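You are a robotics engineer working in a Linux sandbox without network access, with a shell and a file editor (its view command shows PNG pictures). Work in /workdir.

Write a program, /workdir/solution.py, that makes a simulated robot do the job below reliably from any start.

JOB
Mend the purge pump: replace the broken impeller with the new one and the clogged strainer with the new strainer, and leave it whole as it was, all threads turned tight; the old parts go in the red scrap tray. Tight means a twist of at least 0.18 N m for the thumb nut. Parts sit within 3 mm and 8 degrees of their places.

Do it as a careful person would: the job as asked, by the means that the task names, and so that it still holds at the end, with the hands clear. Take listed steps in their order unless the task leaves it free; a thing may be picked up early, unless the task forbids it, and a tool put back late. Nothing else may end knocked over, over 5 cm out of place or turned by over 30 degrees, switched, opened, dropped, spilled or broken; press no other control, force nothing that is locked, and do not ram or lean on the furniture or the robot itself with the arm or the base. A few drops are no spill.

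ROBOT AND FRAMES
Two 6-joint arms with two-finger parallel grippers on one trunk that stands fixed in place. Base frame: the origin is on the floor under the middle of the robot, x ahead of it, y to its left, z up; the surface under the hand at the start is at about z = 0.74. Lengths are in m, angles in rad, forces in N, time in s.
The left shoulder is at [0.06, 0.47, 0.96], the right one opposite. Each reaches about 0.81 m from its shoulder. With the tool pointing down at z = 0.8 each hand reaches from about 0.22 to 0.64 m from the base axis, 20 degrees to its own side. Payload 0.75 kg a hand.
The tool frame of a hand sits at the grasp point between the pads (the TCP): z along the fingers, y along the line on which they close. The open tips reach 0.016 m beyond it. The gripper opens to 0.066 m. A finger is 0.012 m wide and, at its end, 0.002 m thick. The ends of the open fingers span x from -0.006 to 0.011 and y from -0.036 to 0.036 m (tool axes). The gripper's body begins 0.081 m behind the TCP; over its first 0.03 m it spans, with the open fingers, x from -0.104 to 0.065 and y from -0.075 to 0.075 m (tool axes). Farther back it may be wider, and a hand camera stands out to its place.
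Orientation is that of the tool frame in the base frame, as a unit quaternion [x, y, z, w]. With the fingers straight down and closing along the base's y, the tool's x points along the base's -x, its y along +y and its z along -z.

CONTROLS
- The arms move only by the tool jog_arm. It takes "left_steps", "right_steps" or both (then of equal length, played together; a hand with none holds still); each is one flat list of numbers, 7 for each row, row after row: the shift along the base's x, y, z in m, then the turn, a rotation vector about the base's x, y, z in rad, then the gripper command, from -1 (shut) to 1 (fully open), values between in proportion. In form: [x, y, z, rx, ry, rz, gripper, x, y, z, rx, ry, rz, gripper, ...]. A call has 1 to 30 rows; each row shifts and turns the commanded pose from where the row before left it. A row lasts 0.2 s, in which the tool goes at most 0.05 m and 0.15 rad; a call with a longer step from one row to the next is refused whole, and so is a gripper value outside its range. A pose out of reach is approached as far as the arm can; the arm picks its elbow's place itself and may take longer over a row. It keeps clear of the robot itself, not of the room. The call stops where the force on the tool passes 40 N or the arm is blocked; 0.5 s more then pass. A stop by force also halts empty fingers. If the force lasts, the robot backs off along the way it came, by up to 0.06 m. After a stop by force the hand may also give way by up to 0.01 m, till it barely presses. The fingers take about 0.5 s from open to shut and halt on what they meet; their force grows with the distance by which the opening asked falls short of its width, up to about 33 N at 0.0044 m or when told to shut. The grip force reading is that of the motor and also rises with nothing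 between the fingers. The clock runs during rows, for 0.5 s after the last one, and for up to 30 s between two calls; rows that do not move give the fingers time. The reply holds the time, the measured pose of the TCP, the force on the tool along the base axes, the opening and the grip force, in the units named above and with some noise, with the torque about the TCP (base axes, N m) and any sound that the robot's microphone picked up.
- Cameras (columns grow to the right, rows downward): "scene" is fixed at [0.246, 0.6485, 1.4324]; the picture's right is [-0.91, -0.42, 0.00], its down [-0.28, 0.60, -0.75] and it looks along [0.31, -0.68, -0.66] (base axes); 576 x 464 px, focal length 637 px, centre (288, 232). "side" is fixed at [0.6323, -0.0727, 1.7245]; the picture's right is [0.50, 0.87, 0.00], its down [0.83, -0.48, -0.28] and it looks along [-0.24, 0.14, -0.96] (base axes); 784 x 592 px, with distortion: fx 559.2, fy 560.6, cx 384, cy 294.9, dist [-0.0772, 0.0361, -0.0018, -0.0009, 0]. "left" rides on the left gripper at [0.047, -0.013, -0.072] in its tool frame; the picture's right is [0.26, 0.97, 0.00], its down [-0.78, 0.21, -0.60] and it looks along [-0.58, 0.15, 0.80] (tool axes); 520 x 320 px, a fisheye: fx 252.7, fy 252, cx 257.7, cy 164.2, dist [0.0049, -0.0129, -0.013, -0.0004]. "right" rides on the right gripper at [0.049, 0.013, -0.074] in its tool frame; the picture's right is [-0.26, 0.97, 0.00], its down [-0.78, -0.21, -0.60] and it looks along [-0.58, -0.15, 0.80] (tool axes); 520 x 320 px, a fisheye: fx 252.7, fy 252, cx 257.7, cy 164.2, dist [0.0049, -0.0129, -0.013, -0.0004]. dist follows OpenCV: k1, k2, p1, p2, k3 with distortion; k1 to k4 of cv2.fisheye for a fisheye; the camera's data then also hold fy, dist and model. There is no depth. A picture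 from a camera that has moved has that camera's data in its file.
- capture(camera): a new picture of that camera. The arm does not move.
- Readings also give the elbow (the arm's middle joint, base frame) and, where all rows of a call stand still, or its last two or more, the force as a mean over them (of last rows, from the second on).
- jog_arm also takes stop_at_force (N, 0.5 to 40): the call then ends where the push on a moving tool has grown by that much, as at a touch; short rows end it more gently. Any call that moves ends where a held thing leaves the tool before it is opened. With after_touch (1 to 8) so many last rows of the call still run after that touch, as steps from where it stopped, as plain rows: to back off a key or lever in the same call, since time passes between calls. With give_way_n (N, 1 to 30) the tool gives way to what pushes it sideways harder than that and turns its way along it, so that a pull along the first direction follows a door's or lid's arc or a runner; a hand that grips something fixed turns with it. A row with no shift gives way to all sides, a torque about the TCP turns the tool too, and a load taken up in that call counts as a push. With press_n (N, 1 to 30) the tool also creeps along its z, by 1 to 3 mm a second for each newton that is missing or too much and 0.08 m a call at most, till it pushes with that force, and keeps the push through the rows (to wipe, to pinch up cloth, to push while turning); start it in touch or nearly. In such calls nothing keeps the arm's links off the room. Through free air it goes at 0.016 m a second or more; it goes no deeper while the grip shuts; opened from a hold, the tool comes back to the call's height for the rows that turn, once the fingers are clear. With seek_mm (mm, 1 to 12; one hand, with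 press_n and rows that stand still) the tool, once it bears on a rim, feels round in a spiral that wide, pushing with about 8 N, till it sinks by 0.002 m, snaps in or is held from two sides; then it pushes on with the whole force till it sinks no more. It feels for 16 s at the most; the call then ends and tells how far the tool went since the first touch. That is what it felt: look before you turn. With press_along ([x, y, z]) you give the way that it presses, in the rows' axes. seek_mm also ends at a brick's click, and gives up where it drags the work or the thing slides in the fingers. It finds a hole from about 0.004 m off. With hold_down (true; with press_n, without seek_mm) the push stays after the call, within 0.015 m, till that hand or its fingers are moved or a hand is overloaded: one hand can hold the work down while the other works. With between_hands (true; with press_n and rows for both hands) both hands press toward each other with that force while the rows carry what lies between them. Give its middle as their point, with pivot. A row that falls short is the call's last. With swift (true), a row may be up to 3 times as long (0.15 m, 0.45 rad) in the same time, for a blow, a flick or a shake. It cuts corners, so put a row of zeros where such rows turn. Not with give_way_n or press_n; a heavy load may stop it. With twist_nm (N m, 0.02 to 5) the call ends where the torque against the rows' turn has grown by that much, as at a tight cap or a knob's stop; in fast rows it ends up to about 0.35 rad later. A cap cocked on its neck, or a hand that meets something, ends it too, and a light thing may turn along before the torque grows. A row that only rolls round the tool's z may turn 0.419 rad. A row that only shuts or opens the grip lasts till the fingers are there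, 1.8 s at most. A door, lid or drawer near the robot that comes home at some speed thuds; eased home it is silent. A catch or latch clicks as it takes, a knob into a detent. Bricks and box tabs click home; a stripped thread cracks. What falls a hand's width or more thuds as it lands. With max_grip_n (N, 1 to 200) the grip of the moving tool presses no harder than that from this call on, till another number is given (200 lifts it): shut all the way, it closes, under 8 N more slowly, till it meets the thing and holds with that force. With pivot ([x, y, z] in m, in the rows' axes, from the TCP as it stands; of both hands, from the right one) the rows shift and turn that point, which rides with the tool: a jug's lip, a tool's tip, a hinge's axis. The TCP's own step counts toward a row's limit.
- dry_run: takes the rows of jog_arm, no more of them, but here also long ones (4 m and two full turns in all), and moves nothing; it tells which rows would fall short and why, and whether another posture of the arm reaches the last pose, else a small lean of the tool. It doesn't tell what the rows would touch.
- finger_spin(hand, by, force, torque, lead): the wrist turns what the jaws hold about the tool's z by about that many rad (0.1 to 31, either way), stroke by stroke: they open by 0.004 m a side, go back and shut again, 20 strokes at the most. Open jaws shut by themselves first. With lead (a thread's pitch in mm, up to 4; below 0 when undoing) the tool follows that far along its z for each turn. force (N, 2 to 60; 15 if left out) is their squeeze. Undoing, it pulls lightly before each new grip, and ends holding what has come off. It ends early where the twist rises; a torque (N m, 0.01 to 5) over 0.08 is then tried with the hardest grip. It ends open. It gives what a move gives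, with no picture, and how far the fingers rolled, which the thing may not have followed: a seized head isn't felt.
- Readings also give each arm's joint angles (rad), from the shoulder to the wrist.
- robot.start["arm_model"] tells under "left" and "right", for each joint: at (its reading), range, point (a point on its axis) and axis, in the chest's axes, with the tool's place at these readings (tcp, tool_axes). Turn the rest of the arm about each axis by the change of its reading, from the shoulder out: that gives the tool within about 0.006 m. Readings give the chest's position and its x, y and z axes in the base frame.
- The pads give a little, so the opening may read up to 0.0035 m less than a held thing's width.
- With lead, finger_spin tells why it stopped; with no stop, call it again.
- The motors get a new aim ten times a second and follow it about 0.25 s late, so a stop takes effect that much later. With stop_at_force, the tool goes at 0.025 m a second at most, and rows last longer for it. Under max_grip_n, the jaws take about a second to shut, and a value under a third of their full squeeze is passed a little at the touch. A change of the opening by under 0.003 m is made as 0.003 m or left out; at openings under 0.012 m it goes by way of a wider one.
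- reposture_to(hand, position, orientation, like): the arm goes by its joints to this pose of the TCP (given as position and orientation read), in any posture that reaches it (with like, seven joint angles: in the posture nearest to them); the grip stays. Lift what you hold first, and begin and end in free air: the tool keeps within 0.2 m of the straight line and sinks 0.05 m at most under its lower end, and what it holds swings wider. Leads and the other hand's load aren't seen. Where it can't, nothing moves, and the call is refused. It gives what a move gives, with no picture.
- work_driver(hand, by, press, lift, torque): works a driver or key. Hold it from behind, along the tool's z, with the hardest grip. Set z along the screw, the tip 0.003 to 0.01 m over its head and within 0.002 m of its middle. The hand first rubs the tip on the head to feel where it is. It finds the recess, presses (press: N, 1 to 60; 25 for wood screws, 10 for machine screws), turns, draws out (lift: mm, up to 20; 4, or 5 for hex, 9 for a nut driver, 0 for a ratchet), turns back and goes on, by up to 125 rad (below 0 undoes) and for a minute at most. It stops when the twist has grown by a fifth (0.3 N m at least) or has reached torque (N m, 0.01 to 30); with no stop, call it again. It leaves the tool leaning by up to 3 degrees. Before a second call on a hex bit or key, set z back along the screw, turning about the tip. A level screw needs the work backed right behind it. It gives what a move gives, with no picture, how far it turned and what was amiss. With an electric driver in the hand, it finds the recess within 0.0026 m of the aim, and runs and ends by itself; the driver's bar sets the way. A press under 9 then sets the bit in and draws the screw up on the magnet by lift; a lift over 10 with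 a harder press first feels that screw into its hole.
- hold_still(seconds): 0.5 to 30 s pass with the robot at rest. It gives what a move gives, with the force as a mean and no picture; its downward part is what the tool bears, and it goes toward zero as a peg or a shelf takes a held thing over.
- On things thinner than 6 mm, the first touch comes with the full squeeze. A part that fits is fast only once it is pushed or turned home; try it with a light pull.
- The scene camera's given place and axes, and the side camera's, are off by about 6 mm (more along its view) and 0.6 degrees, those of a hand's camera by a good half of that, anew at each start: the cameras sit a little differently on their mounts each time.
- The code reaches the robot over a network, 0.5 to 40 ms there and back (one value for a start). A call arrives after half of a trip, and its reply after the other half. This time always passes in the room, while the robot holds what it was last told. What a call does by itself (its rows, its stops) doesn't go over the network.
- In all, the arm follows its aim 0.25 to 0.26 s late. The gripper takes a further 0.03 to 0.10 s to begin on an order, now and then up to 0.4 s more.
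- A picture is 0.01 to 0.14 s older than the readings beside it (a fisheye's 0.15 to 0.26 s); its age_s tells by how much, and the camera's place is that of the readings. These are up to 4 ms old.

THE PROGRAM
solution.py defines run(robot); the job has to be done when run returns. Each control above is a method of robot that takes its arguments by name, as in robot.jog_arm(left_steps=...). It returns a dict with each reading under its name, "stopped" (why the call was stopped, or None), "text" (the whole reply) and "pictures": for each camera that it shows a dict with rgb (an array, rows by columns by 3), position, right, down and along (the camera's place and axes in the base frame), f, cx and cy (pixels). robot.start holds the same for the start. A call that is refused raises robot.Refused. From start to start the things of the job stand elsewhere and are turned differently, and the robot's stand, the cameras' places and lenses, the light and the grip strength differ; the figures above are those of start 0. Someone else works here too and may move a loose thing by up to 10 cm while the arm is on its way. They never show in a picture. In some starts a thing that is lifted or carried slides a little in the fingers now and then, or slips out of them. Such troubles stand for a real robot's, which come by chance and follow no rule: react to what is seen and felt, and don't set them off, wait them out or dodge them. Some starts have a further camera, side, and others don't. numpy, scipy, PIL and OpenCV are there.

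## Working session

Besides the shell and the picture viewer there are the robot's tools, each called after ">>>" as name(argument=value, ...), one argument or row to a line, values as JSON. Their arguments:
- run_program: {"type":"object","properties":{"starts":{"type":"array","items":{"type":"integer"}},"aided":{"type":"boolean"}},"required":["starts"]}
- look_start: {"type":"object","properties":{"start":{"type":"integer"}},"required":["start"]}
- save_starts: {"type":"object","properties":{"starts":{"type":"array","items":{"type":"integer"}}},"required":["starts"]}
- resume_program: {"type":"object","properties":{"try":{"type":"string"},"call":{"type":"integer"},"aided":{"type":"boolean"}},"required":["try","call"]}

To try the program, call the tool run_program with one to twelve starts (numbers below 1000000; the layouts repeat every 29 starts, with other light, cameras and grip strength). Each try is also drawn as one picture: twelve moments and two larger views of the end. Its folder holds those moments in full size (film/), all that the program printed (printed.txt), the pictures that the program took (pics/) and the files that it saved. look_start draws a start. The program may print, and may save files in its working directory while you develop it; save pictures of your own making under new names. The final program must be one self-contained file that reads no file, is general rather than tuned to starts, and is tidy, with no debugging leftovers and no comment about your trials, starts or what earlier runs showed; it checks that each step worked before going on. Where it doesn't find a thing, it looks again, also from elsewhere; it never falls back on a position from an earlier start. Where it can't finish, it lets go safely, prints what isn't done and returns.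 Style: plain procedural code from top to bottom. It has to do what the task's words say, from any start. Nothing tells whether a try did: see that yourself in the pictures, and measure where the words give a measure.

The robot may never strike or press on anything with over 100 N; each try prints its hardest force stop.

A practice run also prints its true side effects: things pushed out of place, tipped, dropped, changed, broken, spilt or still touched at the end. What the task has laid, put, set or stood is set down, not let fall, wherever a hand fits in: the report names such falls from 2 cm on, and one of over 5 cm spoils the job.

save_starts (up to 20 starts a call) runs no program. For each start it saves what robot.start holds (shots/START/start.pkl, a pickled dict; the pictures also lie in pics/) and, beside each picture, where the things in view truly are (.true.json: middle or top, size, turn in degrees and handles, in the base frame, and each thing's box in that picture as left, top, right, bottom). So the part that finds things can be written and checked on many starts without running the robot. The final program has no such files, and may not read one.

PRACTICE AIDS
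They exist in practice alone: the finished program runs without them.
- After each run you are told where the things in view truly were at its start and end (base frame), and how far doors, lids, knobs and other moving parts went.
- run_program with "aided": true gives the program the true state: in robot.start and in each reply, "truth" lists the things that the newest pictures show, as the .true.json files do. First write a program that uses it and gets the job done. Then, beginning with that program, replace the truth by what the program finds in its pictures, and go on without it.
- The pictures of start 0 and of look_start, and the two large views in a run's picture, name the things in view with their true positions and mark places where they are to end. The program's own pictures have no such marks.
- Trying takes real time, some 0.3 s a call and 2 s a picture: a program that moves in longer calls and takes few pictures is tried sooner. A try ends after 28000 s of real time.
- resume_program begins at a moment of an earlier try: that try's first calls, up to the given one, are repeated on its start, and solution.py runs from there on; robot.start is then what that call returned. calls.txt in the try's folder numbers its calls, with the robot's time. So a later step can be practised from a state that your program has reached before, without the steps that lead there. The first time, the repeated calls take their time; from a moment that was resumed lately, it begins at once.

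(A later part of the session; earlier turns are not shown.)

```bash
cd /workdir; ls; ls src dev; wc -l src/*; cat src/e_skills.py
```

```text
dev
pics
runs
shots
solution.py
src
start0
v
dev:
__pycache__
aimlog.py
ba.py
build.py
calls.py
col.py
cross.py
dd.py
devsol.py
drag.py
ed.py
fing.py
geo.py
hy.py
hy2.py
idn.py
idn2.py
idn3.py
jl.py
kin.py
lg.py
m1.py
m2.py
mot.py
mot_old.py
names.py
o.sh
p1.pkl
p1.py
p2.pkl
p2.py
p3.py
pl.py
plan.py
plot.py
probe_009.py
probe_014.py
probe_drop.py
probe_drop2.py
probe_inject.py
probe_nuts.py
probe_tumble.py
rec.py
rec2.py
rec3.py
sag.pkl
sag.py
shapes.py
show.png
show.py
slip.py
src_v1
src_v2
src_v3
src_v4
src_v5
src_v6
src_v7
src_v8
stud.png
stud2.png
studb.py
studc.py
studd.py
stude.py
studv.py
summ.sh
summ2.sh
sv.py
sv2.py
sv3.py
tn.py
vis.py
wrap.py

src:
a_head.py
b_vision.py
c_look.py
d_survey.py
e_skills.py
f_steps.py
  378 src/a_head.py
  384 src/b_vision.py
  121 src/c_look.py
  208 src/d_survey.py
  489 src/e_skills.py
  229 src/f_steps.py
 1809 total
# ---------------------------------------------------------------- choosing grasps and places

def room_at(points, *ignored):
    """How far each point is from the nearest thing on the board. The tray's walls always count."""
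    room = distance(pump_shape(), pump(), points)
    for thing in loose_things():
        if not any(thing is each for each in ignored):
            room = np.minimum(room, distance(thing.shape, thing.pose, points))
    return np.minimum(room, distance(TRAY_WALLS, job.tray.pose, points))


def hand_points(opening):
    """Points on the fingers and on the gripper's body, in the tool's frame."""
    body = lattice(-0.104, 0.065, 0.075, 0.01875)
    points = [*body.reshape(-1, 3) - [0, 0, 0.075], *body[::3, ::2].reshape(-1, 3) - [0, 0, 0.125]]
    for back in np.linspace(0, 0.06, 7):
        points += [(x, side * (opening / 2 + 0.002 + 0.43 * back), TIP - back)
                   for x in (0.008 + 0.25 * back, -0.002 - 0.35 * back) for side in (-1, 1)]
    return np.array(points)


def footprint(solids):
    return np.vstack(hulls_of(solids[:1]))[::2] * [1, 1, 0]


def inside_board(points):
    return (BOARD_HALF - np.abs(apply(inv(job.board), points)[..., :2])).min(-1)


def board_places(hand):
    places = apply(job.board, lattice(-BOARD_HALF[0], *BOARD_HALF, 0.01).reshape(-1, 3))
    return places[(np.abs(reach(hand, places) - 0.42) < 0.13) & (places[:, 0] > 0.28)]


def lengthwise(hand):
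    """The yaw that points from this hand's end of the pump to its middle."""
    return yaw_of(pump()) + np.pi * (hand == "right")


def yaw_on_pump(part):
    """The yaw at which the fingers have room beside the part in its seat."""
    if part.kind == "cover":
        return yaw_of(pump()) + np.pi / 2
    if part.kind == "nut":
        return lengthwise(part.hand) + STROKE / 2
    if part.kind == "end":
        return lengthwise(part.hand)
    return outward(part.hand, apply(pump(), part.seat))


def lean_on_pump(part):
    return 0 if part.kind == "nut" else lean_for(part.hand, apply(pump(), part.seat), yaw_on_pump(part))


def grasp(part, frame, yaw, lean):
    return tips_at(apply(frame, [0, 0, part.grip]), yaw, lean) @ level(-part.inset, 0, part.depth)


def carrying(part, frame, yaw):
    """The tool's pose that puts the held part at a frame. A round part may take any yaw."""
    hold = arms[part.hand].hold
    if part.kind != "cover":
        frame = level(*frame[:3, 3], yaw - yaw_of(inv(hold)))
    return frame @ inv(hold)


def free_spot(part, leans=None):
    """A pose on the bare board for the part, with room for the leaning hand and for the cover."""
    hand, best, leans = part.hand, -np.inf, leans or [lean_on_pump(part)]
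    places = board_places(hand)
    spare = np.full(len(places), np.inf)
    if part.kind == "nut" and job.cover.where == "pump":
        spare = distance(job.cover.shape, free_spot(job.cover), places) - 0.03
    for yaw in -SIDE[hand] * np.arange(-0.5, 1.8, 0.26):
        frame = level(0, 0, 0, yaw - np.pi / 2)
        base = places[:, None] + apply(frame, footprint(part.shape))
        grasps = [grasp(part, frame, yaw_of(frame) + part.turn, lean) for lean in leans]
        fingers = np.vstack([apply(each, hand_points(part.opening)) for each in grasps])
        room = np.min([inside_board(base).min(1) + part.overhang, room_at(base, part).min(1),
                       room_at(places[:, None] + fingers, part).min(1) + 0.01, spare], 0)
        merit = np.minimum(room, 0.05) - 0.05 * np.abs(reach(hand, places) - 0.44)
        merit += 0.08 * np.minimum(inside_board(places), 0.12)
        merit -= 0.002 * abs(yaw + 0.6 * SIDE[hand]) + (room < 0.002)
        merit -= 0.2 * np.maximum(reach((part.owner or part).hand, places) - 0.55, 0)
        merit -= np.cos(yaw_of(grasps[0]) - outward(hand, places.T)) < -0.55
        for lean, each in zip(leans, grasps):
            wrists = places + apply(each, [0, 0, -WRIST])
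            merit -= abs(lean) * np.maximum(np.abs(reach(hand, wrists) - 0.43) - 0.08, 0)
        place = level(*places[merit.argmax()])
        merit += sum(0.2 * min(leeway(hand, place @ each), 0.1) for each in grasps if part.owner)
        if merit.max() > best:
            best, choice = merit.max(), place @ frame
    if best < -0.5:
        raise Trouble(f"there is no room on the board for the {part.name}")
    return choice


# ---------------------------------------------------------------- taking and placing

def short_of(goal, height):
    """The pose from which the open fingers slide down to the goal."""
    return level(*height * ([0, 0, 1] - goal[2, 1] * goal[:3, 1])) @ goal


def close_in(part, see, goal_for):
    """Bring the open fingers down round a part, looking on the way; give back its pose."""
    hand, above = part.hand, max(solid.high for solid in part.shape) - part.grip + 0.01
    move(hand, short_of(goal_for(see(0.007)), above + 0.003), opening=part.opening)
    goal = goal_for(see(0.003))
    settle(hand, short_of(goal, above), across=0.0013, height=0.004)
    creep(hand, goal)
    found = see(0.002)
    settle(hand, goal_for(found), height=0.0015)
    return found


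def take_hold(part, found):
    arm = arms[part.hand]
    send(part.hand, [0.0])
    if not grips(part):
        raise Trouble(f"the fingers did not close on the {part.name}")
    arm.hold = inv(tool(part.hand)) @ found
    arm.hold[1, 3] -= apply(arm.hold, [0, 0, part.grip])[1]
    arm.held, part.where = part, "hand"


def let_go(part, where):
    arm = arms[part.hand]
    relax(part.hand)
    frame = tool(part.hand) @ arm.hold
    part.where, part.pose, arm.held = where, level(*frame[:3, 3], yaw_of(frame)), None
    send(part.hand, [part.opening])


def foot(part, frame):
    """Where the foot of the held part is in a frame."""
    return (inv(frame) @ tool(part.hand) @ arms[part.hand].hold)[:3, 3]


def foot_height(part, frame):
    return foot(part, frame)[2]


def reach_on_pump(part, yaw, lean):
    """Bring the fingers round a part that sits on the pump; give back its pose."""
    travel(part.hand, raised(grasp(part, seat_of(part, pump()), yaw, lean), 0.05), opening=OPEN)
    pump_may_have_moved()
    return close_in(part, lambda doubt: seat_of(part, see_pump(part.hand, doubt)),
                    lambda frame: grasp(part, frame, yaw, lean))


def draw_out(part):
    """Lift the held part out of its seat in short pulls, too weak to lift the pump along."""
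    stuck = 0
    while foot_height(part, pump()) < part.entry + 0.004:
        before = foot_height(part, pump())
        creep(part.hand, raised(tool(part.hand), 0.01), speed=0.012)
        stuck += foot_height(part, pump()) < before + 0.003
        if stuck == 2:
            let_go(part, "pump")
            raise Trouble(f"the {part.name} does not come free")
    look(part.hand)


def take_from_board(part, least_lean):
    """Take a part with at least that lean, from a side where there is room."""
    hand, place, choices = part.hand, part.pose[:3, 3], []
    for turn in np.linspace(-1.4, 1.4, 15):
        yaw = yaw_of(part.pose) + np.pi / 2 if part.kind == "cover" else outward(hand, place) + turn
        lean = max(least_lean, lean_for(hand, place, yaw))
        frame = grasp(part, part.pose, yaw, lean)
        room = room_at(apply(frame, hand_points(part.opening)), part).min()
        short = norm(gap(within_reach(hand, frame), frame))
        choices.append((min(room, 0.015) - 0.004 * abs(turn) - 10 * short, yaw, lean))
    yaw, lean = max(choices)[1:]
    travel(hand, raised(grasp(part, part.pose, yaw, lean), 0.05), opening=part.opening)
    take_hold(part, close_in(part, lambda doubt: see_loose(hand, part, doubt),
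                             lambda frame: grasp(part, frame, yaw, lean)))
    creep(hand, raised(tool(hand), 0.012))
    look(hand)


def set_down(part, frame, where):
    """Lower the held part to a frame till it bears there, and let go."""
    hand, yaw = part.hand, yaw_of(frame) + np.pi / 2
    travel(hand, raised(carrying(part, frame, yaw), 0.04))
    look(hand)
    goal = carrying(part, frame, yaw)
    move(hand, raised(goal, 0.008), speed=0.06)
    for _ in range(3):
        creep(hand, raised(tool(hand), -foot_height(part, frame) - 0.002), press=True)
        if foot_height(part, frame) < 0.004:
            let_go(part, where)
            move(hand, raised(tool(hand), 0.03), speed=0.06)
            return
    raise Trouble(f"something is in the way under the {part.name}")


def press_home(part, over):
    """Press the held part down till it sinks no more. Turning helps a nut over its stud's tip."""
    hand, rest = part.hand, part.seat[2] + part.rise
    for _ in range(8):
        before = foot_height(part, pump())
        creep(hand, over(max(min(before, part.entry) - 0.006, rest - 0.004)), press=True)
        note('press', hand, pump())
        if part.kind == "nut" and foot_height(part, pump()) > rest + 0.002:
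            roll = max(arms[hand].aim[5] - 0.6, stroke_ends(hand)[0])
            send(hand, 2 * [rolled(hand, roll)])
            note('twiddle', hand, pump())
        if before - foot_height(part, pump()) < 0.001:
            return


def fit_in(part):
    """Lower the held part into its seat; where it lands on the rim, lift it and aim anew."""
    hand, yaw = part.hand, yaw_on_pump(part)

    def over(height):
        return carrying(part, seat_of(part, found @ aside, height), yaw)

    found, aside = pump(), level(0, 0.04 * (part.kind == "cover"), 0)
    travel(hand, over(0.115))
    pump_may_have_moved()
    found, aside = see_pump(hand, 0.006), np.eye(4)
    move(hand, over(0.115), over(part.entry + 0.008), speed=0.08)
    for x, y in ((0, 0), (0, 0), (0, -1), (1, 0), (-1, 0), (0, 1)):
        found, aside = see_pump(hand, 0.002), level(0.001 * x, 0.001 * y, 0)
        settle(hand, over(part.entry + 0.005), across=0.0006, yaw=0.006 if part.kind == "cover" else 0.1)
        note('hover', hand, found)
        press_home(part, over)
        found = see_pump(hand, 0.002)
        note('seen', hand, found)
        *offset, height = foot(part, seat_of(part, found))
        if height < 0.003:
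            part.aside = np.clip(offset, -part.play, part.play)
            let_go(part, "pump")
            return
        creep(hand, over(part.entry + 0.006))
    set_down(part, free_spot(part), "board")
    raise Trouble(f"the {part.name} does not go into its seat")


# ---------------------------------------------------------------- parts that have fallen

def look_in_seat(part):
    """See whether the part has dropped into its seat."""
    hand, part.rise, part.aside = part.hand, THREAD * (part.kind == "nut"), (0, 0)
    goal = grasp(part, seat_of(part, pump()), yaw_on_pump(part), lean_on_pump(part))
    travel(hand, raised(goal, 0.06), OPEN)
    view, part.where = look(hand), "pump"
    found = locate(view, pump_shape(), pump(), [0.007] * 3 + [0.035] * 3, tool(hand))[0]
    doubt = [0.0005] * 3 + [0.005] * 3
    found, score = locate(view, part.shape, seat_of(part, found), doubt, ground="any")
    if score < 0.45 or not tinted(view, part, found):
        part.where = "fallen"


def handles(part, hand):
    """Ways to hold a fallen part, each a stand-in for it with its yaws and leans:
    as usual, a round part by its widest ring, and the upturned cover across either end."""
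    body, yaws = part.shape[0], np.arange(24) * np.pi / 12
    usual = altered(part, hand=hand, owner=part, entry=part.pose[2, 3] - BOARD + 0.015)
    for yaw in yaws:
        yield usual if body.round else altered(usual, turn=yaw), [yaw], np.linspace(*LEANS, 10)
    wide = altered(usual, width=2 * body.half[1] - 0.001, opening=2 * body.half[1] + 0.012,
                   grip=(body.low + body.high) / 2, depth=0.005)
    if body.round:
        for depth in (0.001, 0.005):
            yield altered(wide, depth=depth), yaws, np.linspace(-np.pi, np.pi, 65)
        return
    for side, turn in product((-1, 1), (0, np.pi)):
        x = body.middle[0] - 0.071 * side
        end = altered(wide, kind="end", turn=turn, shape=shifted(part.shape, -x, 0, 0),
                      pose=part.pose @ level(x, 0, 0))
        yield end, [turn], side * np.cos(turn) * np.linspace(2.4, 2.7, 7)


def choose_handle(part):
    """The stand-in and grasp that turn the part most nearly upright, where the hand has room."""
    floor, choices = lowest(part.shape, part.pose), []
    floor = floor if floor < BOARD + 0.012 else BOARD
    for handle, yaws, leans in [each for hand in HANDS for each in handles(part, hand)]:
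        points = hand_points(handle.opening)
        for yaw, lean in product(yaws, leans):
            goal = handle.pose @ grasp(handle, np.eye(4), yaw, lean)
            wrist = apply(goal, [0, 0, -WRIST])
            if goal[2, 2] > -0.69 or abs(reach(handle.hand, wrist) - 0.435) > 0.14 or wrist[0] < 0.23:
                continue
            placed = apply(goal, points)
            room = np.minimum(room_at(placed, part, job.tray), placed[:, 2] - floor)
            crowded = (np.maximum(1 - room / (0.005 - 0.1 * points[:, 2]), 0) ** 2).sum()
            cost = max(abs(lean - np.clip(lean, *LEANS)), 0.1) + 0.6 * (handle.hand != part.hand)
            cost += 0.5 * crowded + 0.3 * goal[2, 2] + 2 * goal[2, 1] ** 2
            if crowded < 4:
                choices.append((cost + 0.1 * (handle.depth == 0.001), handle, goal))
    for cost, handle, goal in sorted(choices, key=lambda choice: choice[0]):
        if leeway(handle.hand, goal) > -0.05:
            return handle, goal
    raise Trouble(f"no hand gets at the {part.name}")


def tip_over(end, place, lean):
    """Stand the cover's far end on the board, and lower the held end like the page of a book."""
    length, yaw = 2.1 * end.shape[0].middle[0], yaw_of(place) + end.turn
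    frames = [place @ pose(rot([0, np.sign(length) * STEEP * share, 0]), [length, 0, -0.003 * share])
              @ level(-length, 0, 0) for share in np.linspace(1, 0.03, 9)]
    goals = [grasp(end, frame, yaw, lean * tilt_of(frame) / STEEP) for frame in frames]
    travel(end.hand, raised(grasp(end, frames[0], yaw, 0), 0.06))
    move(end.hand, raised(goals[0], 0.03))
    move(end.hand, *goals, speed=0.04, press=True)


def lay_down(handle, leans=LEANS):
    """Lay a part that had fallen on a free spot, as nearly upright as the hand may lean."""
    hand, part, hold = handle.hand, handle.owner, arms[handle.hand].hold
    tilt, lean = min((tilt_of(tips_at(0, 0, lean) @ hold), lean) for lean in np.linspace(*leans, 55))
    move(hand, raised(overhead(tool(hand)), 0.075 * (handle.kind == "end")), speed=0.1)
    move(hand, tips_at(fingertips(tool(hand)), yaw_of(tool(hand))))
    if handle.kind == "end" and lean:
        tip_over(handle, free_spot(handle, [lean, 0]), lean + np.sign(lean) * (tilt - STEEP))
    else:
        place = free_spot(handle, LEANS if tilt > 0.3 else [lean, 0])
        goal = grasp(handle, place, yaw_of(place) + handle.turn, lean)
        height = goal[2, 3] + BOARD - min(lowest(handle.shape, goal @ hold), fingertips(goal)[2] - 0.004)
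        travel(hand, raised(goal, height - goal[2, 3] + 0.015))
        for _ in range(2):
            creep(hand, raised(tool(hand), height - tool(hand)[2, 3] - 0.001), press=True)
    let_go(handle, "board")
    move(hand, raised(tool(hand), 0.04), speed=0.06)
    part.pose = handle.pose
    if tilt < 0.1 and hand == part.hand:
        part.where = "board"
        see_loose(hand, part, 0.004)


def stand_up(part):
    handle, goal = choose_handle(part)
    local = inv(handle.pose) @ goal
    travel(handle.hand, short_of(goal, 0.03) @ level(0, 0, -0.025), handle.opening)
    found = close_in(handle, lambda doubt: see_fallen(handle, doubt), lambda frame: frame @ local)
    take_hold(handle, found)
    part.where = "fallen"
    draw_out(handle)
    x, y = apply(inv(pump()) @ found, middle_of(handle.shape))[:2]
    if abs(x) < 0.11 and abs(y) < 0.1:      # out from under the pump's hose barbs
        move(handle.hand, level(*pump()[:3, :3] @ [0, 0.02 * np.sign(y), 0.01]) @ tool(handle.hand))
    lay_down(handle)


# ---------------------------------------------------------------- the nuts

def stroke_ends(hand):
    """The two rolls between which the fingers stay clear of the domes."""
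    middle = joints(hand)[5] + wrap(lengthwise(hand) - yaw_of(tool(hand)))
    middle = np.clip(middle, -2.95 + STROKE / 2, 2.95 - STROKE / 2)
    return middle - STROKE / 2, middle + STROKE / 2


def centre_on_nut(nut):
    """Open the fingers and set them true on the nut; give back how high it is seen to stand."""
    hand = nut.hand
    send(hand, [nut.opening] + 2 * [rolled(hand, stroke_ends(hand)[1])])
    found, rise = see_nut(nut)
    note('nut', hand, found, 'rise %.1f seen %.1f' % (nut.rise * 1000, 1000 * rise))
    settle(hand, grasp(nut, seat_of(nut, found), yaw_of(tool(hand)), 0), height=0.002, tries=4)
    return rise


def grip_nut(nut, roll):
    send(nut.hand, [nut.opening, rolled(nut.hand, roll), 0.0])
    if not grips(nut):
        raise Trouble(f"the fingers did not close on the {nut.name}")


def turn_nut(nut, roll):
    """Turn the gripped nut to that roll; give back the torque that it sets against tightening."""
    hand = nut.hand
    nut.rise = np.clip(nut.rise + PITCH * (roll - joints(hand)[5]) / (2 * np.pi), 0, THREAD)
    send(hand, [rolled(hand, roll)], twist_nm=0.8)
    note('stroke', hand, pump())
    return job.reply[hand + "_ft_torque"][2]


def unscrew(nut):
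    """Turn the nut between the fingers off its thread; give back its pose."""
    strokes = int(((THREAD - nut.rise) / PITCH + 0.8) * 2 * np.pi / STROKE)
    for left in reversed(range(strokes)):
        low, high = stroke_ends(nut.hand)
        grip_nut(nut, low)
        turn_nut(nut, high)
        if left % 4 == 0:
            centre_on_nut(nut)
    return seat_of(nut, pump())


def screw_down(nut):
    """Run the nut down, and near the cover go by small steps till it has firmly resisted."""
    excess = 0
    for stroke in range(40):
        if stroke % 4 == 0:
            nut.rise = np.clip((nut.rise + centre_on_nut(nut)) / 2, 0, THREAD)
        low, roll = stroke_ends(nut.hand)
        grip_nut(nut, roll)
        step = STROKE if nut.rise > 0.0007 else 0.3
        while roll > low and excess < FIRM:
            roll = max(low, roll - step)
            twist = turn_nut(nut, roll)
            excess += max(0, twist - TWIST)
            step = 0.12 if twist > 0.6 * TWIST else 0.3
        if excess >= FIRM:
            if centre_on_nut(nut) < 0.001:
                nut.rise = 0.0
                return
            break
    raise Trouble(f"the {nut.name} does not come tight on the cover")


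# ---------------------------------------------------------------- shifting the pump

def nut_reach(frame):
    return max(reach(nut.hand, apply(frame, nut.seat)) for nut in job.nuts)


def handy_pose():
    """The nearest pose of the pump in which each hand reaches its nut upright."""
    shifts, best = lattice(-0.1, 0.1, 0.1, 0.005).reshape(-1, 3), np.inf
    for turn in np.arange(-0.7, 0.71, 0.07):
        frame = pump() @ level(0, 0, 0, turn)
        cost = norm(shifts, axis=1) + 0.15 * abs(turn)
        for nut in job.nuts:
            cost += 10 * np.maximum(reach(nut.hand, apply(frame, nut.seat) + shifts) - 0.548, 0)
        for thing in loose_things():
            points = apply(thing.pose, footprint(thing.shape)) - shifts[:, None]
            cost += 15 * np.maximum(0.025 - distance(PUMP_BASE[:1], frame, points).min(1), 0)
        cost -= np.minimum(inside_board(apply(frame, footprint(PUMP_BASE)) + shifts[:, None]).min(1), 0)
        if cost.min() < best:
            best, goal = cost.min(), level(*shifts[cost.argmin()]) @ frame
    return goal


def steady_board(hand, away_from):
    """Press the shut fingers on a bare spot of the board."""
    places = board_places(hand)
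    places = places[(inside_board(places) > 0.025) & (room_at(places) > 0.04)]
    place = places[norm(places - away_from, axis=1).argmax()]
    travel(hand, raised(tips_at(place, 0), 0.012), opening=0.001)
    creep(hand, raised(tips_at(place, 0), -0.002), press=True)
    arms[hand].load = -14
    creep(hand, raised(tool(hand), -0.001), press=True)
    note('steady', hand, level(*place))


def shift_pump(goal):
    """Slide the pump by its nearer end, taking some of its weight; the other hand holds the board."""
    end = min(job.ends, key=lambda end: reach(end.hand, apply(pump() + goal, end.seat) / 2))
    hand, yaw = end.hand, yaw_on_pump(end)
    lean = 0.15 + max(lean_for(hand, apply(frame, end.seat), yaw + gap(frame, pump())[5])
                      for frame in (pump(), goal))
    steady_board(other(hand), (pump() + goal)[:3, 3] / 2)
    found = reach_on_pump(end, yaw, lean) @ inv(seat_of(end, np.eye(4)))
    send(hand, [0.0])
    if not grips(end):
        raise Trouble("the fingers did not close on the pump")
    start, hold, path, lag = tool(hand), inv(found) @ tool(hand), [joints(hand)], np.zeros(6)
    change = gap(goal @ hold, start) * [1, 1, 0, 0, 0, 1]
    length = norm(change[:3]) + 0.05 * abs(change[5])
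    arms[hand].load, job.pump_known = 7, False
    for share in np.minimum(np.arange(0.008, length + 0.07, 0.008) / length, 1):
        angles = true_inverse(hand, raised(partway(start, change, share), 0.001), joints(hand))
        path = list(np.linspace(path[-1], angles + lag, 3)[1:])
        follow(hand, path, press=True)
        lag += (angles - joints(hand)) * [0.5, 0, 0, 0.5, 0.5, 0.5]
        rest = change - gap(tool(hand), start)
        note('drag', hand, None, np.round(rest * 1000), job.reply[hand + '_wrist_force'])
        if norm(rest[:2]) + 0.05 * abs(rest[5]) < 0.005:
            break
    arms[hand].load = 0
    relax(hand)
    frame = tool(hand) @ inv(hold)
    job.state[24:] = frame[0, 3], frame[1, 3], yaw_of(frame)
    send(hand, [OPEN])
    move(hand, raised(tool(hand), 0.06), speed=0.06)
    arms[other(hand)].load = 0
    park(other(hand))
    pump_may_have_moved(0.01)
    see_pump(hand, 0.007)
    job.pump_known = True
```

```bash
cd /workdir; cat src/a_head.py; cat src/f_steps.py
```

```text
"""Mend the purge pump: open it, swap the impeller and the strainer, and close it tight.

The arms are soft and their readings are some millimetres off, so every grasp and fit is
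measured with the hand's own camera, by laying the outline of the thing over the picture.
Poses are 4 x 4 matrices. A thing's frame stands at its foot, with z up.
"""
from itertools import product
from types import SimpleNamespace

import cv2
import numpy as np
from numpy.linalg import inv, norm
from scipy.optimize import least_squares
from scipy.spatial.transform import Rotation

HANDS = ("left", "right")
SIDE = {"left": 1, "right": -1}
JOINTS = [0, 1, 3, 4, 5, 6]     # the readings of the six joints that move
DOWN = np.diag([-1.0, 1.0, -1.0])
OPEN = 0.066                    # widest opening of a gripper
TIP = 0.016                     # from the TCP to the fingertips
WRIST = 0.2                     # from the wrist to the TCP
EASY_REACH = 0.545              # shoulder to wrist, seen from above, for steady work
FULL_REACH = 0.59               # shoulder to wrist at the most
BOARD = 0.749                   # height of the board that the things stand on
BOARD_HALF = np.array([0.317, 0.17])
CARRY = BOARD + 0.135           # height of the fingertips on the way
LEANS = (-0.6, 0.75)            # how far the tool can lean with its fingertips on the board
STEEP = 1.3                     # from this tilt the cover, stood on one end, comes down upright
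STUD = 0.066                    # from the middle of the pump to each stud
PITCH = 0.001
THREAD = 0.006                  # how far a nut rises till it is free
STROKE = 1.8                    # how far the fingers can turn a nut beside the domes
TWIST = 0.22                    # a tight nut takes this torque, with the wrist's friction
FIRM = 0.17                     # the noisy readings have to pass it by that much in all

job = SimpleNamespace()         # the robot, its last reply and what is known of the things
arms = {}


class Trouble(Exception):
    """A step did not work."""


def altered(record, **changes):
    return SimpleNamespace(**{**vars(record), **changes})


# ---------------------------------------------------------------- poses

def rot(vector):
    angle = norm(vector)
    if angle < 1e-12:
        return np.eye(3)
    x, y, z = np.asarray(vector) / angle
    cross = np.array([[0, -z, y], [z, 0, -x], [-y, x, 0]])
    return np.eye(3) + np.sin(angle) * cross + (1 - np.cos(angle)) * cross @ cross


def pose(axes, place):
    frame = np.eye(4)
    frame[:3, :3], frame[:3, 3] = axes, place
    return frame


def level(x, y, z, yaw=0.0):
    return pose(rot([0, 0, yaw]), [x, y, z])


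def nudge(change):
    return pose(rot(change[3:]), change[:3])


def raised(frame, height):
    return level(0, 0, height) @ frame


def apply(frame, points):
    return np.asarray(points, float) @ frame[:3, :3].T + frame[:3, 3]


def gap(goal, frame):
    """The shift and the turn that take the frame to the goal."""
    turn = Rotation.from_matrix(goal[:3, :3] @ frame[:3, :3].T).as_rotvec()
    return np.r_[goal[:3, 3] - frame[:3, 3], turn]


def partway(frame, change, share):
    return pose(rot(change[3:] * share) @ frame[:3, :3], frame[:3, 3] + change[:3] * share)


def square(axes):
    return Rotation.from_matrix(axes).as_matrix()


def wrap(angle, period=2 * np.pi):
    return (angle + period / 2) % period - period / 2


def yaw_of(frame):
    return np.arctan2(-frame[0, 1], frame[1, 1])


def tilt_of(frame):
    return np.arccos(np.clip(frame[2, 2], -1, 1))


def tips_at(place, yaw, lean=0.0):
    """The tool with its fingertips at a place; it leans back from the way that yaw points."""
    return pose(rot([0, 0, yaw]) @ rot([0, -lean, 0]) @ DOWN, place) @ level(0, 0, -TIP)


def fingertips(frame):
    return apply(frame, [0, 0, TIP])


# ---------------------------------------------------------------- the arms' geometry

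def arm_model(start, hand):
    given, chest = start["arm_model"][hand], np.array(start["chest position"])
    tcp = pose(square(np.array(given["tool_axes"]).T), given["tcp"] + chest)
    point, axis = np.array(given["point"])[JOINTS] + chest, np.array(given["axis"])[JOINTS]
    axis /= norm(axis, axis=1)[:, None]
    sign = np.r_[np.ones(5), -np.sign(axis[5] @ tcp[:3, 2])]    # a positive roll unscrews
    point[5], axis[5] = tcp[:3, 3], -tcp[:3, 2]
    return SimpleNamespace(tcp=tcp, point=point, axis=axis, sign=sign,
                           at=np.array(given["at"])[JOINTS] * sign)


def forward(hand, angles):
    """The tool's pose and the Jacobian at these joint angles."""
    model, frame, points, axes = arms[hand].model, np.eye(4), [], []
    for point, axis, angle in zip(model.point, model.axis, angles - model.at):
        points.append(apply(frame, point))
        axes.append(frame[:3, :3] @ axis)
        turn = rot(axis * angle)
        frame = frame @ pose(turn, point - turn @ point)
    frame = frame @ model.tcp
    return frame, np.vstack([np.cross(axes, frame[:3, 3] - points).T, np.transpose(axes)])


def inverse(hand, goal, angles):
    for _ in range(40):
        frame, jacobian = forward(hand, angles)
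        miss = gap(goal, frame)
        if np.abs(miss).max() < 1e-7:
            break
        change = np.linalg.solve(jacobian.T @ jacobian + 1e-7 * np.eye(6), jacobian.T @ miss)
        angles = angles + change * min(1, 0.3 / np.abs(change).max())
    return angles


def joints(hand):
    return np.array(job.reply[hand + "_joint angles"])[JOINTS] * arms[hand].model.sign


def width(hand):
    return job.reply[hand + "_width"]


def errors(hand):
    """What is known of the errors of the six joint readings and of the camera's mount."""
    return job.state[12 * HANDS.index(hand):][:12]


def true_forward(hand, angles):
    return forward(hand, angles + errors(hand)[:6])


def true_inverse(hand, goal, angles):
    offset = errors(hand)[:6]
    return inverse(hand, within_reach(hand, goal), angles + offset) - offset


def tool(hand):
    return true_forward(hand, joints(hand))[0]


def mount(hand):
    return nudge(errors(hand)[6:]) @ arms[hand].mount


def pump():
    return level(job.state[24], job.state[25], BOARD, job.state[26])


def learn(slopes, miss, noise):
    """A Kalman step on the errors of both arms and the place of the pump."""
    gain = job.doubt @ slopes.T @ inv(slopes @ job.doubt @ slopes.T + np.diag(np.square(noise)))
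    job.state = job.state + gain @ miss
    job.doubt = job.doubt - gain @ slopes @ job.doubt


def shoulder(hand):
    return arms[hand].model.point[1]


def reach(hand, place):
    return norm(np.asarray(place)[..., :2] - shoulder(hand)[:2], axis=-1)


def outward(hand, place):
    return np.arctan2(place[1] - shoulder(hand)[1], place[0] - shoulder(hand)[0])


def lean_for(hand, place, yaw):
    """The least lean of the tool that keeps the wrist within easy reach."""
    for lean in np.arange(0, 0.7, 0.02):
        wrist = apply(tips_at(place, yaw, lean), [0, 0, -WRIST])
        if reach(hand, wrist) < EASY_REACH + 0.14 * max(0, lean - 0.45):
            break
    return lean


def within_reach(hand, goal):
    """The goal, drawn level towards the shoulder as far as the arm's length asks."""
    wrist = apply(goal, [0, 0, -WRIST]) - shoulder(hand)
    excess = max(0, 1 - np.sqrt(FULL_REACH ** 2 - wrist[2] ** 2) / norm(wrist[:2]))
    return level(*(-excess * wrist[:2]), 0) @ goal


def leeway(hand, goal):
    """How far elbow and wrist are from awkward angles in this pose; below zero it is a bad one."""
    angles = wrap(inverse(hand, goal, joints(hand)))
    elbow, twist, bend, roll = angles[2:]
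    if norm(gap(goal, forward(hand, angles)[0])) > 1e-4:
        return -1
    return min(elbow - 0.6, 0.3 * (1.5 - abs(twist)), bend - 0.45, 1.85 - bend, 2.7 - abs(roll))


# ---------------------------------------------------------------- moving

def send(hand, aims, **options):
    """Jog through joint aims; a plain number among them is a new opening of the fingers."""
    arm, rows = arms[hand], []
    for aim in aims:
        if np.isscalar(aim):
            arm.opening, aim = aim, arm.aim
        start = forward(hand, arm.aim)[0]
        if np.array_equal(aim[:5], arm.aim[:5]):
            change = np.r_[0, 0, 0, start[:3, 2] * (arm.aim[5] - aim[5])]
            count = int(norm(change) / 0.415) + 1
        else:
            change = gap(forward(hand, aim)[0], start)
            count = int(max(norm(change[:3]) / 0.049, norm(change[3:]) / 0.149)) + 1
        rows += [[*(change / count), 2 * arm.opening / OPEN - 1]] * count
        arm.aim = aim
    for first in range(0, len(rows), 30):
        steps = {hand + "_steps": np.ravel(rows[first:first + 30]).tolist()}
        job.reply = job.robot.jog_arm(**steps, **options)
        if job.reply["stopped"] or "out of reach" in job.reply["text"]:
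            arm.load = 0
            arm.aim = aim_for(hand, joints(hand))
            raise Trouble(f"the {hand} arm {job.reply['stopped'] or 'fell short'}")


def aim_for(hand, angles, way=0):
    """The aim that holds these angles against the sag, or drives them one way against friction."""
    frame, jacobian = forward(hand, angles)
    tool_lever = np.cross(jacobian[3:].T, frame[:3, 2])[:, 2]
    arm_lever = jacobian[2] - WRIST * tool_lever
    sag = arm_lever * [0, 0.0414, 0.0204, 0, 0, 0] + tool_lever * [0, 0, 0, 0.005, 0.005, 0]
    play = np.array([0.0021, 0.0024 - 0.0243 * arm_lever[1], 0.0056, 0.0021, 0.0024, 0.0014])
    return angles + sag + way * play + arms[hand].load * (jacobian[2] / 220 + 0.033 * way * play)


def follow(hand, path, press=False):
    """Drive the joints along a path; then ease off, unless the hand is to keep pressing."""
    arm, way, aims = arms[hand], np.zeros(6), []
    for before, angles in zip([joints(hand)] + path, path):
        if np.abs(angles - before)[:5].max() > 0.6 or angles[2] < 0.45:
            raise Trouble(f"the {hand} arm can't go that way smoothly")
        way = np.where(np.abs(angles - before) > 3e-4, np.sign(angles - before), way)
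        aims.append(aim_for(hand, angles, way))
    send(hand, aims + aims[-1:] + ([] if press else [aim_for(hand, path[-1])]))
    if not press:       # the sum of the rows drifts off the true command; the joints tell by how much
        arm.aim = arm.aim + 0.12 * np.clip(aim_for(hand, joints(hand)) - arm.aim, -0.03, 0.03)


def move(hand, *goals, speed=0.15, opening=None, press=False):
    """Take the tool through these poses on straight lines; empty fingers open on the way."""
    if opening and not arms[hand].held:
        arms[hand].opening = opening
    start, path = tool(hand), [joints(hand)]
    for goal in goals:
        goal = within_reach(hand, goal)
        change, first = gap(goal, start), len(path)
        count = int(max(norm(change[:3]) / (0.2 * speed), norm(change[3:]) / 0.12)) + 1
        for share in np.arange(1, count + 1) / count:
            path.append(true_inverse(hand, partway(start, change, share), path[-1]))
        rolls = np.linspace(path[first - 1][5], wrap(path[-1][5]), count + 1)[1:]
        for angles, roll in zip(path[first:], rolls):
            angles[5] = roll
        start = goal
    follow(hand, path[1:], press)


def tip_state(hand, angles):
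    """Pose and Jacobian of the point between the fingertips."""
    frame, jacobian = true_forward(hand, angles)
    jacobian[:3] += np.cross(jacobian[3:].T, TIP * frame[:3, 2]).T
    return frame @ level(0, 0, TIP), jacobian


def creep(hand, goal, press=False, speed=0.02):
    """A short way by shoulder and wrist alone; friction keeps the other joints still."""
    angles, path = joints(hand), []
    start, end = fingertips(tool(hand)), fingertips(goal)
    for place in np.linspace(start, end, int(norm(end - start) / (0.2 * speed)) + 2)[1:]:
        angles = angles.copy()
        for _ in range(2):
            frame, jacobian = tip_state(hand, angles)
            angles[[1, 3, 4]] += np.linalg.solve(jacobian[:3, [1, 3, 4]], place - frame[:3, 3])
        path.append(angles)
    follow(hand, path, press)


def settle(hand, goal, across=0.001, height=0.002, tilt=0.03, yaw=0.03, tries=5):
    """Correct the tool's pose till the fingertips are that near to where the goal has them."""
    extra = np.zeros(6)
    for attempt in range(tries):
        angles = joints(hand)
        frame, jacobian = tip_state(hand, angles)
        miss = gap(goal @ level(0, 0, TIP), frame)
        if norm(miss[3:5]) > tilt and attempt < tries - 2:
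            rows, used = range(6), range(6)
        elif abs(miss[2]) > height:
            rows, used = [0, 1, 2, 5], [1, 3, 4, 5]
        elif norm(miss[:2]) > across or abs(miss[5]) > yaw:
            rows, used = [0, 1, 5], [3, 4, 5]
        else:
            return
        change = np.zeros(6)
        change[used] = np.linalg.solve(jacobian[np.ix_(rows, used)], miss[rows])
        change *= (np.abs(change) > 0.0015) * min(1, 0.2 / np.abs(change).max())
        follow(hand, [angles + change + extra * ((change + extra) * change > 0)])
        extra += 0.35 * (angles + change - joints(hand)) * (change != 0)


def relax(hand):
    send(hand, [aim_for(hand, joints(hand))])


def rolled(hand, roll):
    return np.r_[arms[hand].aim[:5], roll]


def overhead(frame):
    return raised(frame, max(0, CARRY - fingertips(frame)[2]))


def other(hand):
    return HANDS[hand == "left"]


def travel(hand, goal, opening=None):
    """Up, over everything on the board, and down to the goal; an idle hand makes way first."""
    if not arms[other(hand)].parked and not arms[other(hand)].load:
        park(other(hand))
    fly(hand, goal, opening)


def fly(hand, goal, opening):
    arms[hand].parked = False
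    if overhead(tool(hand))[2, 3] > tool(hand)[2, 3] + 0.01:
        move(hand, overhead(tool(hand)), speed=0.1)
    move(hand, overhead(goal), overhead(goal), goal, opening=opening)


def park(hand):
    fly(hand, tips_at([0.28, 0.42 * SIDE[hand], 0.98], 0), OPEN)
    arms[hand].parked = True


def working_first():
    return sorted(HANDS, key=lambda hand: arms[hand].parked)


# ---------------------------------------------------------------- the steps of the job

def begin(robot):
    job.robot, job.reply, job.rounds, job.pump_known = robot, robot.start, 0, False
    arm_doubt = [0.015, 0.012, 0.015, 0.04, 0.04, 0.025] + [0.0004, 0.0004, 0.0006] + [0.003] * 3
    job.state, job.doubt = np.zeros(27), np.diag(2 * arm_doubt + [0.03, 0.03, 0.2]) ** 2
    for index, hand in enumerate(HANDS):
        side = SIDE[hand]
        axes = [[0.2566 * side, -0.7758, -0.5764], [0.9665, 0.2058 * side, 0.1532 * side],
                [0, -0.5964, 0.8027]]
        arms[hand] = SimpleNamespace(model=arm_model(robot.start, hand), opening=OPEN, held=None,
                                     load=0, parked=False, calibrated=False, wood=np.zeros(3),
                                     mount=pose(square(axes), [0.0485, -0.0128 * side, -0.0745]))
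        # At the start the tool hangs a little under the pose that it is told to hold.
        told = pose(DOWN @ rot([0.0033 * side, -0.0014, 0.0032 * side]), robot.start[hand + "_position"])
        arms[hand].aim = inverse(hand, raised(told, 0.0074), joints(hand))
        # The joints' errors mostly cancel at the fingertips.
        slopes, at_work = np.zeros((3, 27)), np.array([0.9, 0.7, 1.1, 0, 1.35, 0])
        slopes[:, 12 * index:12 * index + 6] = forward(hand, at_work)[1][:3]
        learn(slopes, np.zeros(3), [0.004] * 3)
    list_parts()


def list_parts():
    """The fingertips grip that far over a part's foot; at the height of entry its foot meets the
    pump; rests are the tilts at which it may come to lie."""
    def part(name, shape, where, hand, kind, **more):
        usual = SimpleNamespace(pose=None, owner=None, rise=0.0, aside=(0, 0), play=0.0,
                                overhang=0.0, inset=0.0035, depth=0.0, turn=np.pi / 2)
        return altered(usual, name=name, shape=shape, where=where, hand=hand, **kind, **more)

    impeller = dict(kind="impeller", width=0.013, opening=0.027, grip=0.017, entry=0.071,
                    seat=(-0.0215, 0, 0.054), rests=(0, 0.5, 2.27))
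    strainer = dict(kind="strainer", width=0.023, opening=0.035, grip=0.019, entry=0.066,
                    seat=(0.029, 0, 0.054), rests=(0, 0.8, np.pi / 2))
    nut = dict(kind="nut", width=0.0247, opening=0.034, grip=0.009, entry=0.0885, inset=0.0,
               rests=(0, 0.82, np.pi / 2, np.pi))
    cover = dict(kind="cover", grip=0.013, entry=0.0885, play=0.0012, overhang=0.02,
                 rests=(0, -2.27, 2.27, np.pi))
    end = dict(kind="end", width=0.056, opening=OPEN, grip=-0.012)
    # Each hand takes the cover by the dome on its side; the cover's frame stands under that dome.
    job.domes = [part("cover", shifted(COVER, -x, 0, 0), "pump", hand, cover, seat=(x, 0, 0.066),
                      width=size, opening=size + 0.012)
                 for hand, x, size in (("right", 0.029, 0.0343), ("left", -0.022, 0.026))]
    job.cover = altered(job.domes[0])
    job.ends = [part("pump", COVER[:1], "pump", hand, end, seat=(-SIDE[hand] * 0.05, 0, 0.066))
                for hand in HANDS]
    job.nuts = [part(hand + " nut", NUT, "pump", hand, nut, seat=(-SIDE[hand] * STUD, 0, 0.074))
                for hand in HANDS]
    job.old = [part("broken impeller", impeller_shape("brown", "grime"), "pump", None, impeller),
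               part("clogged strainer", strainer_shape("brown", "grime"), "pump", None, strainer)]
    job.new = [part("new impeller", impeller_shape("white", "ivory"), "lost", None, impeller),
               part("new strainer", strainer_shape("white", "ivory"), "lost", None, strainer)]
    job.parts = [job.cover, *job.nuts, *job.old, *job.new]
    job.tray = part("scrap tray", TRAY, "lost", None, dict(kind="tray"))


def find(thing, views):
    """Find a thing. A part that has fallen, or a nut that is too far off, is laid out anew."""
    found = thing.pose = search(thing, views)
    middle = apply(found, middle_of(thing.shape))
    if thing.where == "lost" and (thing.kind != "nut" or reach(thing.hand, middle) < EASY_REACH + 0.01):
        thing.where, thing.pose = "board", level(*found[:3, 3], yaw_of(found))
    else:
        scrapped = any(thing is old for old in job.old) and distance(TRAY, job.tray.pose, middle) == 0
        thing.where = "tray" if scrapped else "fallen"
        stand_up(thing)


def missing(*states):
    return [thing for thing in [job.tray] + job.parts if thing.where in states]


def find_things():
    """Find whatever is not where it was known to be."""
    for arm in arms.values():
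        if arm.held and arm.held.owner:
            lay_down(arm.held)
    if not job.pump_known:
        find_pump()
    for part in missing("fallen"):
        look_in_seat(part)
    for _ in range(6):
        if not missing("lost", "fallen"):
            return
        views = look_around()
        find_board(views)
        for thing in missing("lost") + missing("fallen"):
            find(thing, views)
    raise Trouble("a fallen part does not come to stand")


def get_bearings():
    for hand in HANDS:
        park(hand)
    find_things()
    job.home = pump()


def bring_within_reach():
    find_things()
    for _ in range(3):
        if nut_reach(pump()) > 0.56:
            shift_pump(handy_pose())
    if nut_reach(pump()) > 0.57:
        raise Trouble("the pump is still too far off")
    vars(job.cover).update(vars(min(job.domes, key=lean_on_pump)))


def fetch(part, lean=0.0):
    """Get the part into its hand, wherever it is."""
    find_things()
    lean = max(lean, lean_on_pump(part))
    if part.where == "pump":
        found = reach_on_pump(part, yaw_on_pump(part), lean)
        take_hold(part, unscrew(part) if part.kind == "nut" else found)
        draw_out(part)
    elif part.where != "hand":
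        take_from_board(part, lean)


def lay_aside(part):
    find_things()
    if part.where != "board":
        fetch(part)
        set_down(part, free_spot(part), "board")
        see_loose(part.hand, part, 0.003)


def place_in_tray(hand):
    """A place on the tray's floor with room round it, and the yaw from which to come."""
    spots = [(0.025, 0), (-0.025, 0), (0.03, 0.02), (0.03, -0.02), (-0.03, 0.02), (-0.03, -0.02)]
    places = apply(job.tray.pose, [(x, y, 0.004) for x, y in spots])
    place = places[np.argmax(np.minimum(room_at(places, job.tray), 0.03))]
    return place, outward(hand, place)


def scrap(part):
    find_things()
    if part.where != "tray":
        hand = part.hand = part.hand or job.tray.hand
        fetch(part, lean_for(hand, *place_in_tray(hand)))
        travel(hand, carrying(part, raised(job.tray.pose, 0.1), place_in_tray(hand)[1]))
        see_loose(hand, job.tray, 0.007)
        place, yaw = place_in_tray(hand)
        set_down(part, level(*place[:2], BOARD + 0.004, yaw - np.pi / 2), "tray")


def fit(part):
    fetch(part)
    fit_in(part)


def screw_on(nut):
    find_things()
    if nut.where == "pump":
        reach_on_pump(nut, yaw_on_pump(nut), 0)
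    else:
        fit(nut)
    screw_down(nut)


def put_back():
    find_things()
    for _ in range(2):
        change = gap(job.home, pump())
        if norm(change[:3]) > 0.03 or abs(change[5]) > 0.3:
            shift_pump(job.home)
    for hand in working_first():
        park(hand)


def recover(hand):
    """After a trouble: note what has slipped, and bring the hand up into free air."""
    arm = arms[hand]
    part, arm.load = arm.held, 0
    if part and not grips(part):
        part, arm.held = part.owner or part, None
        part.where, part.pose = "fallen", tool(hand) @ arm.hold
    elif part and foot_height(part, pump()) < part.entry - 0.003:
        if norm(foot(part, seat_of(part, pump()))[:2]) < 0.005:
            let_go(part, "pump")
    relax(hand)
    if not arm.held and arm.opening == 0:
        send(hand, [min(OPEN, width(hand) + 0.01)])
    move(hand, overhead(tool(hand)), speed=0.06)


def carry_out(name, step, *things):
    """Try a step a few times; tell whether it worked."""
    for attempt in range(7):
        try:
            for hand in working_first() if attempt else ():
                recover(hand)
            step(*things)
            return True
        except (Trouble, job.robot.Refused) as trouble:
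            print(f"Trouble trying to {name}: {trouble}")
    return False


def withdraw():
    for hand in working_first():
        recover(hand)
        part = arms[hand].held
        if part and part.owner:
            lay_down(part, (0, 0))
        elif part:
            set_down(part, free_spot(part), "board")
        park(hand)


def run(robot):
    begin(robot)
    steps = [("find the pump and the parts", get_bearings),
             ("slide the pump within reach of both hands", bring_within_reach)]
    steps += [(f"take off the {part.name}", lay_aside, part) for part in job.nuts + [job.cover]]
    for old, new in zip(job.old, job.new):
        steps += [(f"put the {old.name} in the tray", scrap, old), (f"fit the {new.name}", fit, new)]
    steps += [("fit the cover", fit, job.cover)]
    steps += [(f"screw the {nut.name} tight", screw_on, nut) for nut in job.nuts]
    steps += [("put the pump back in its place", put_back)]
    while steps and carry_out(*steps[0]):
        steps.pop(0)
    if steps:
        carry_out("let go safely", withdraw)
        print("Not done: " + "; ".join(step[0] for step in steps))
    else:
        print("The pump is mended.")
```

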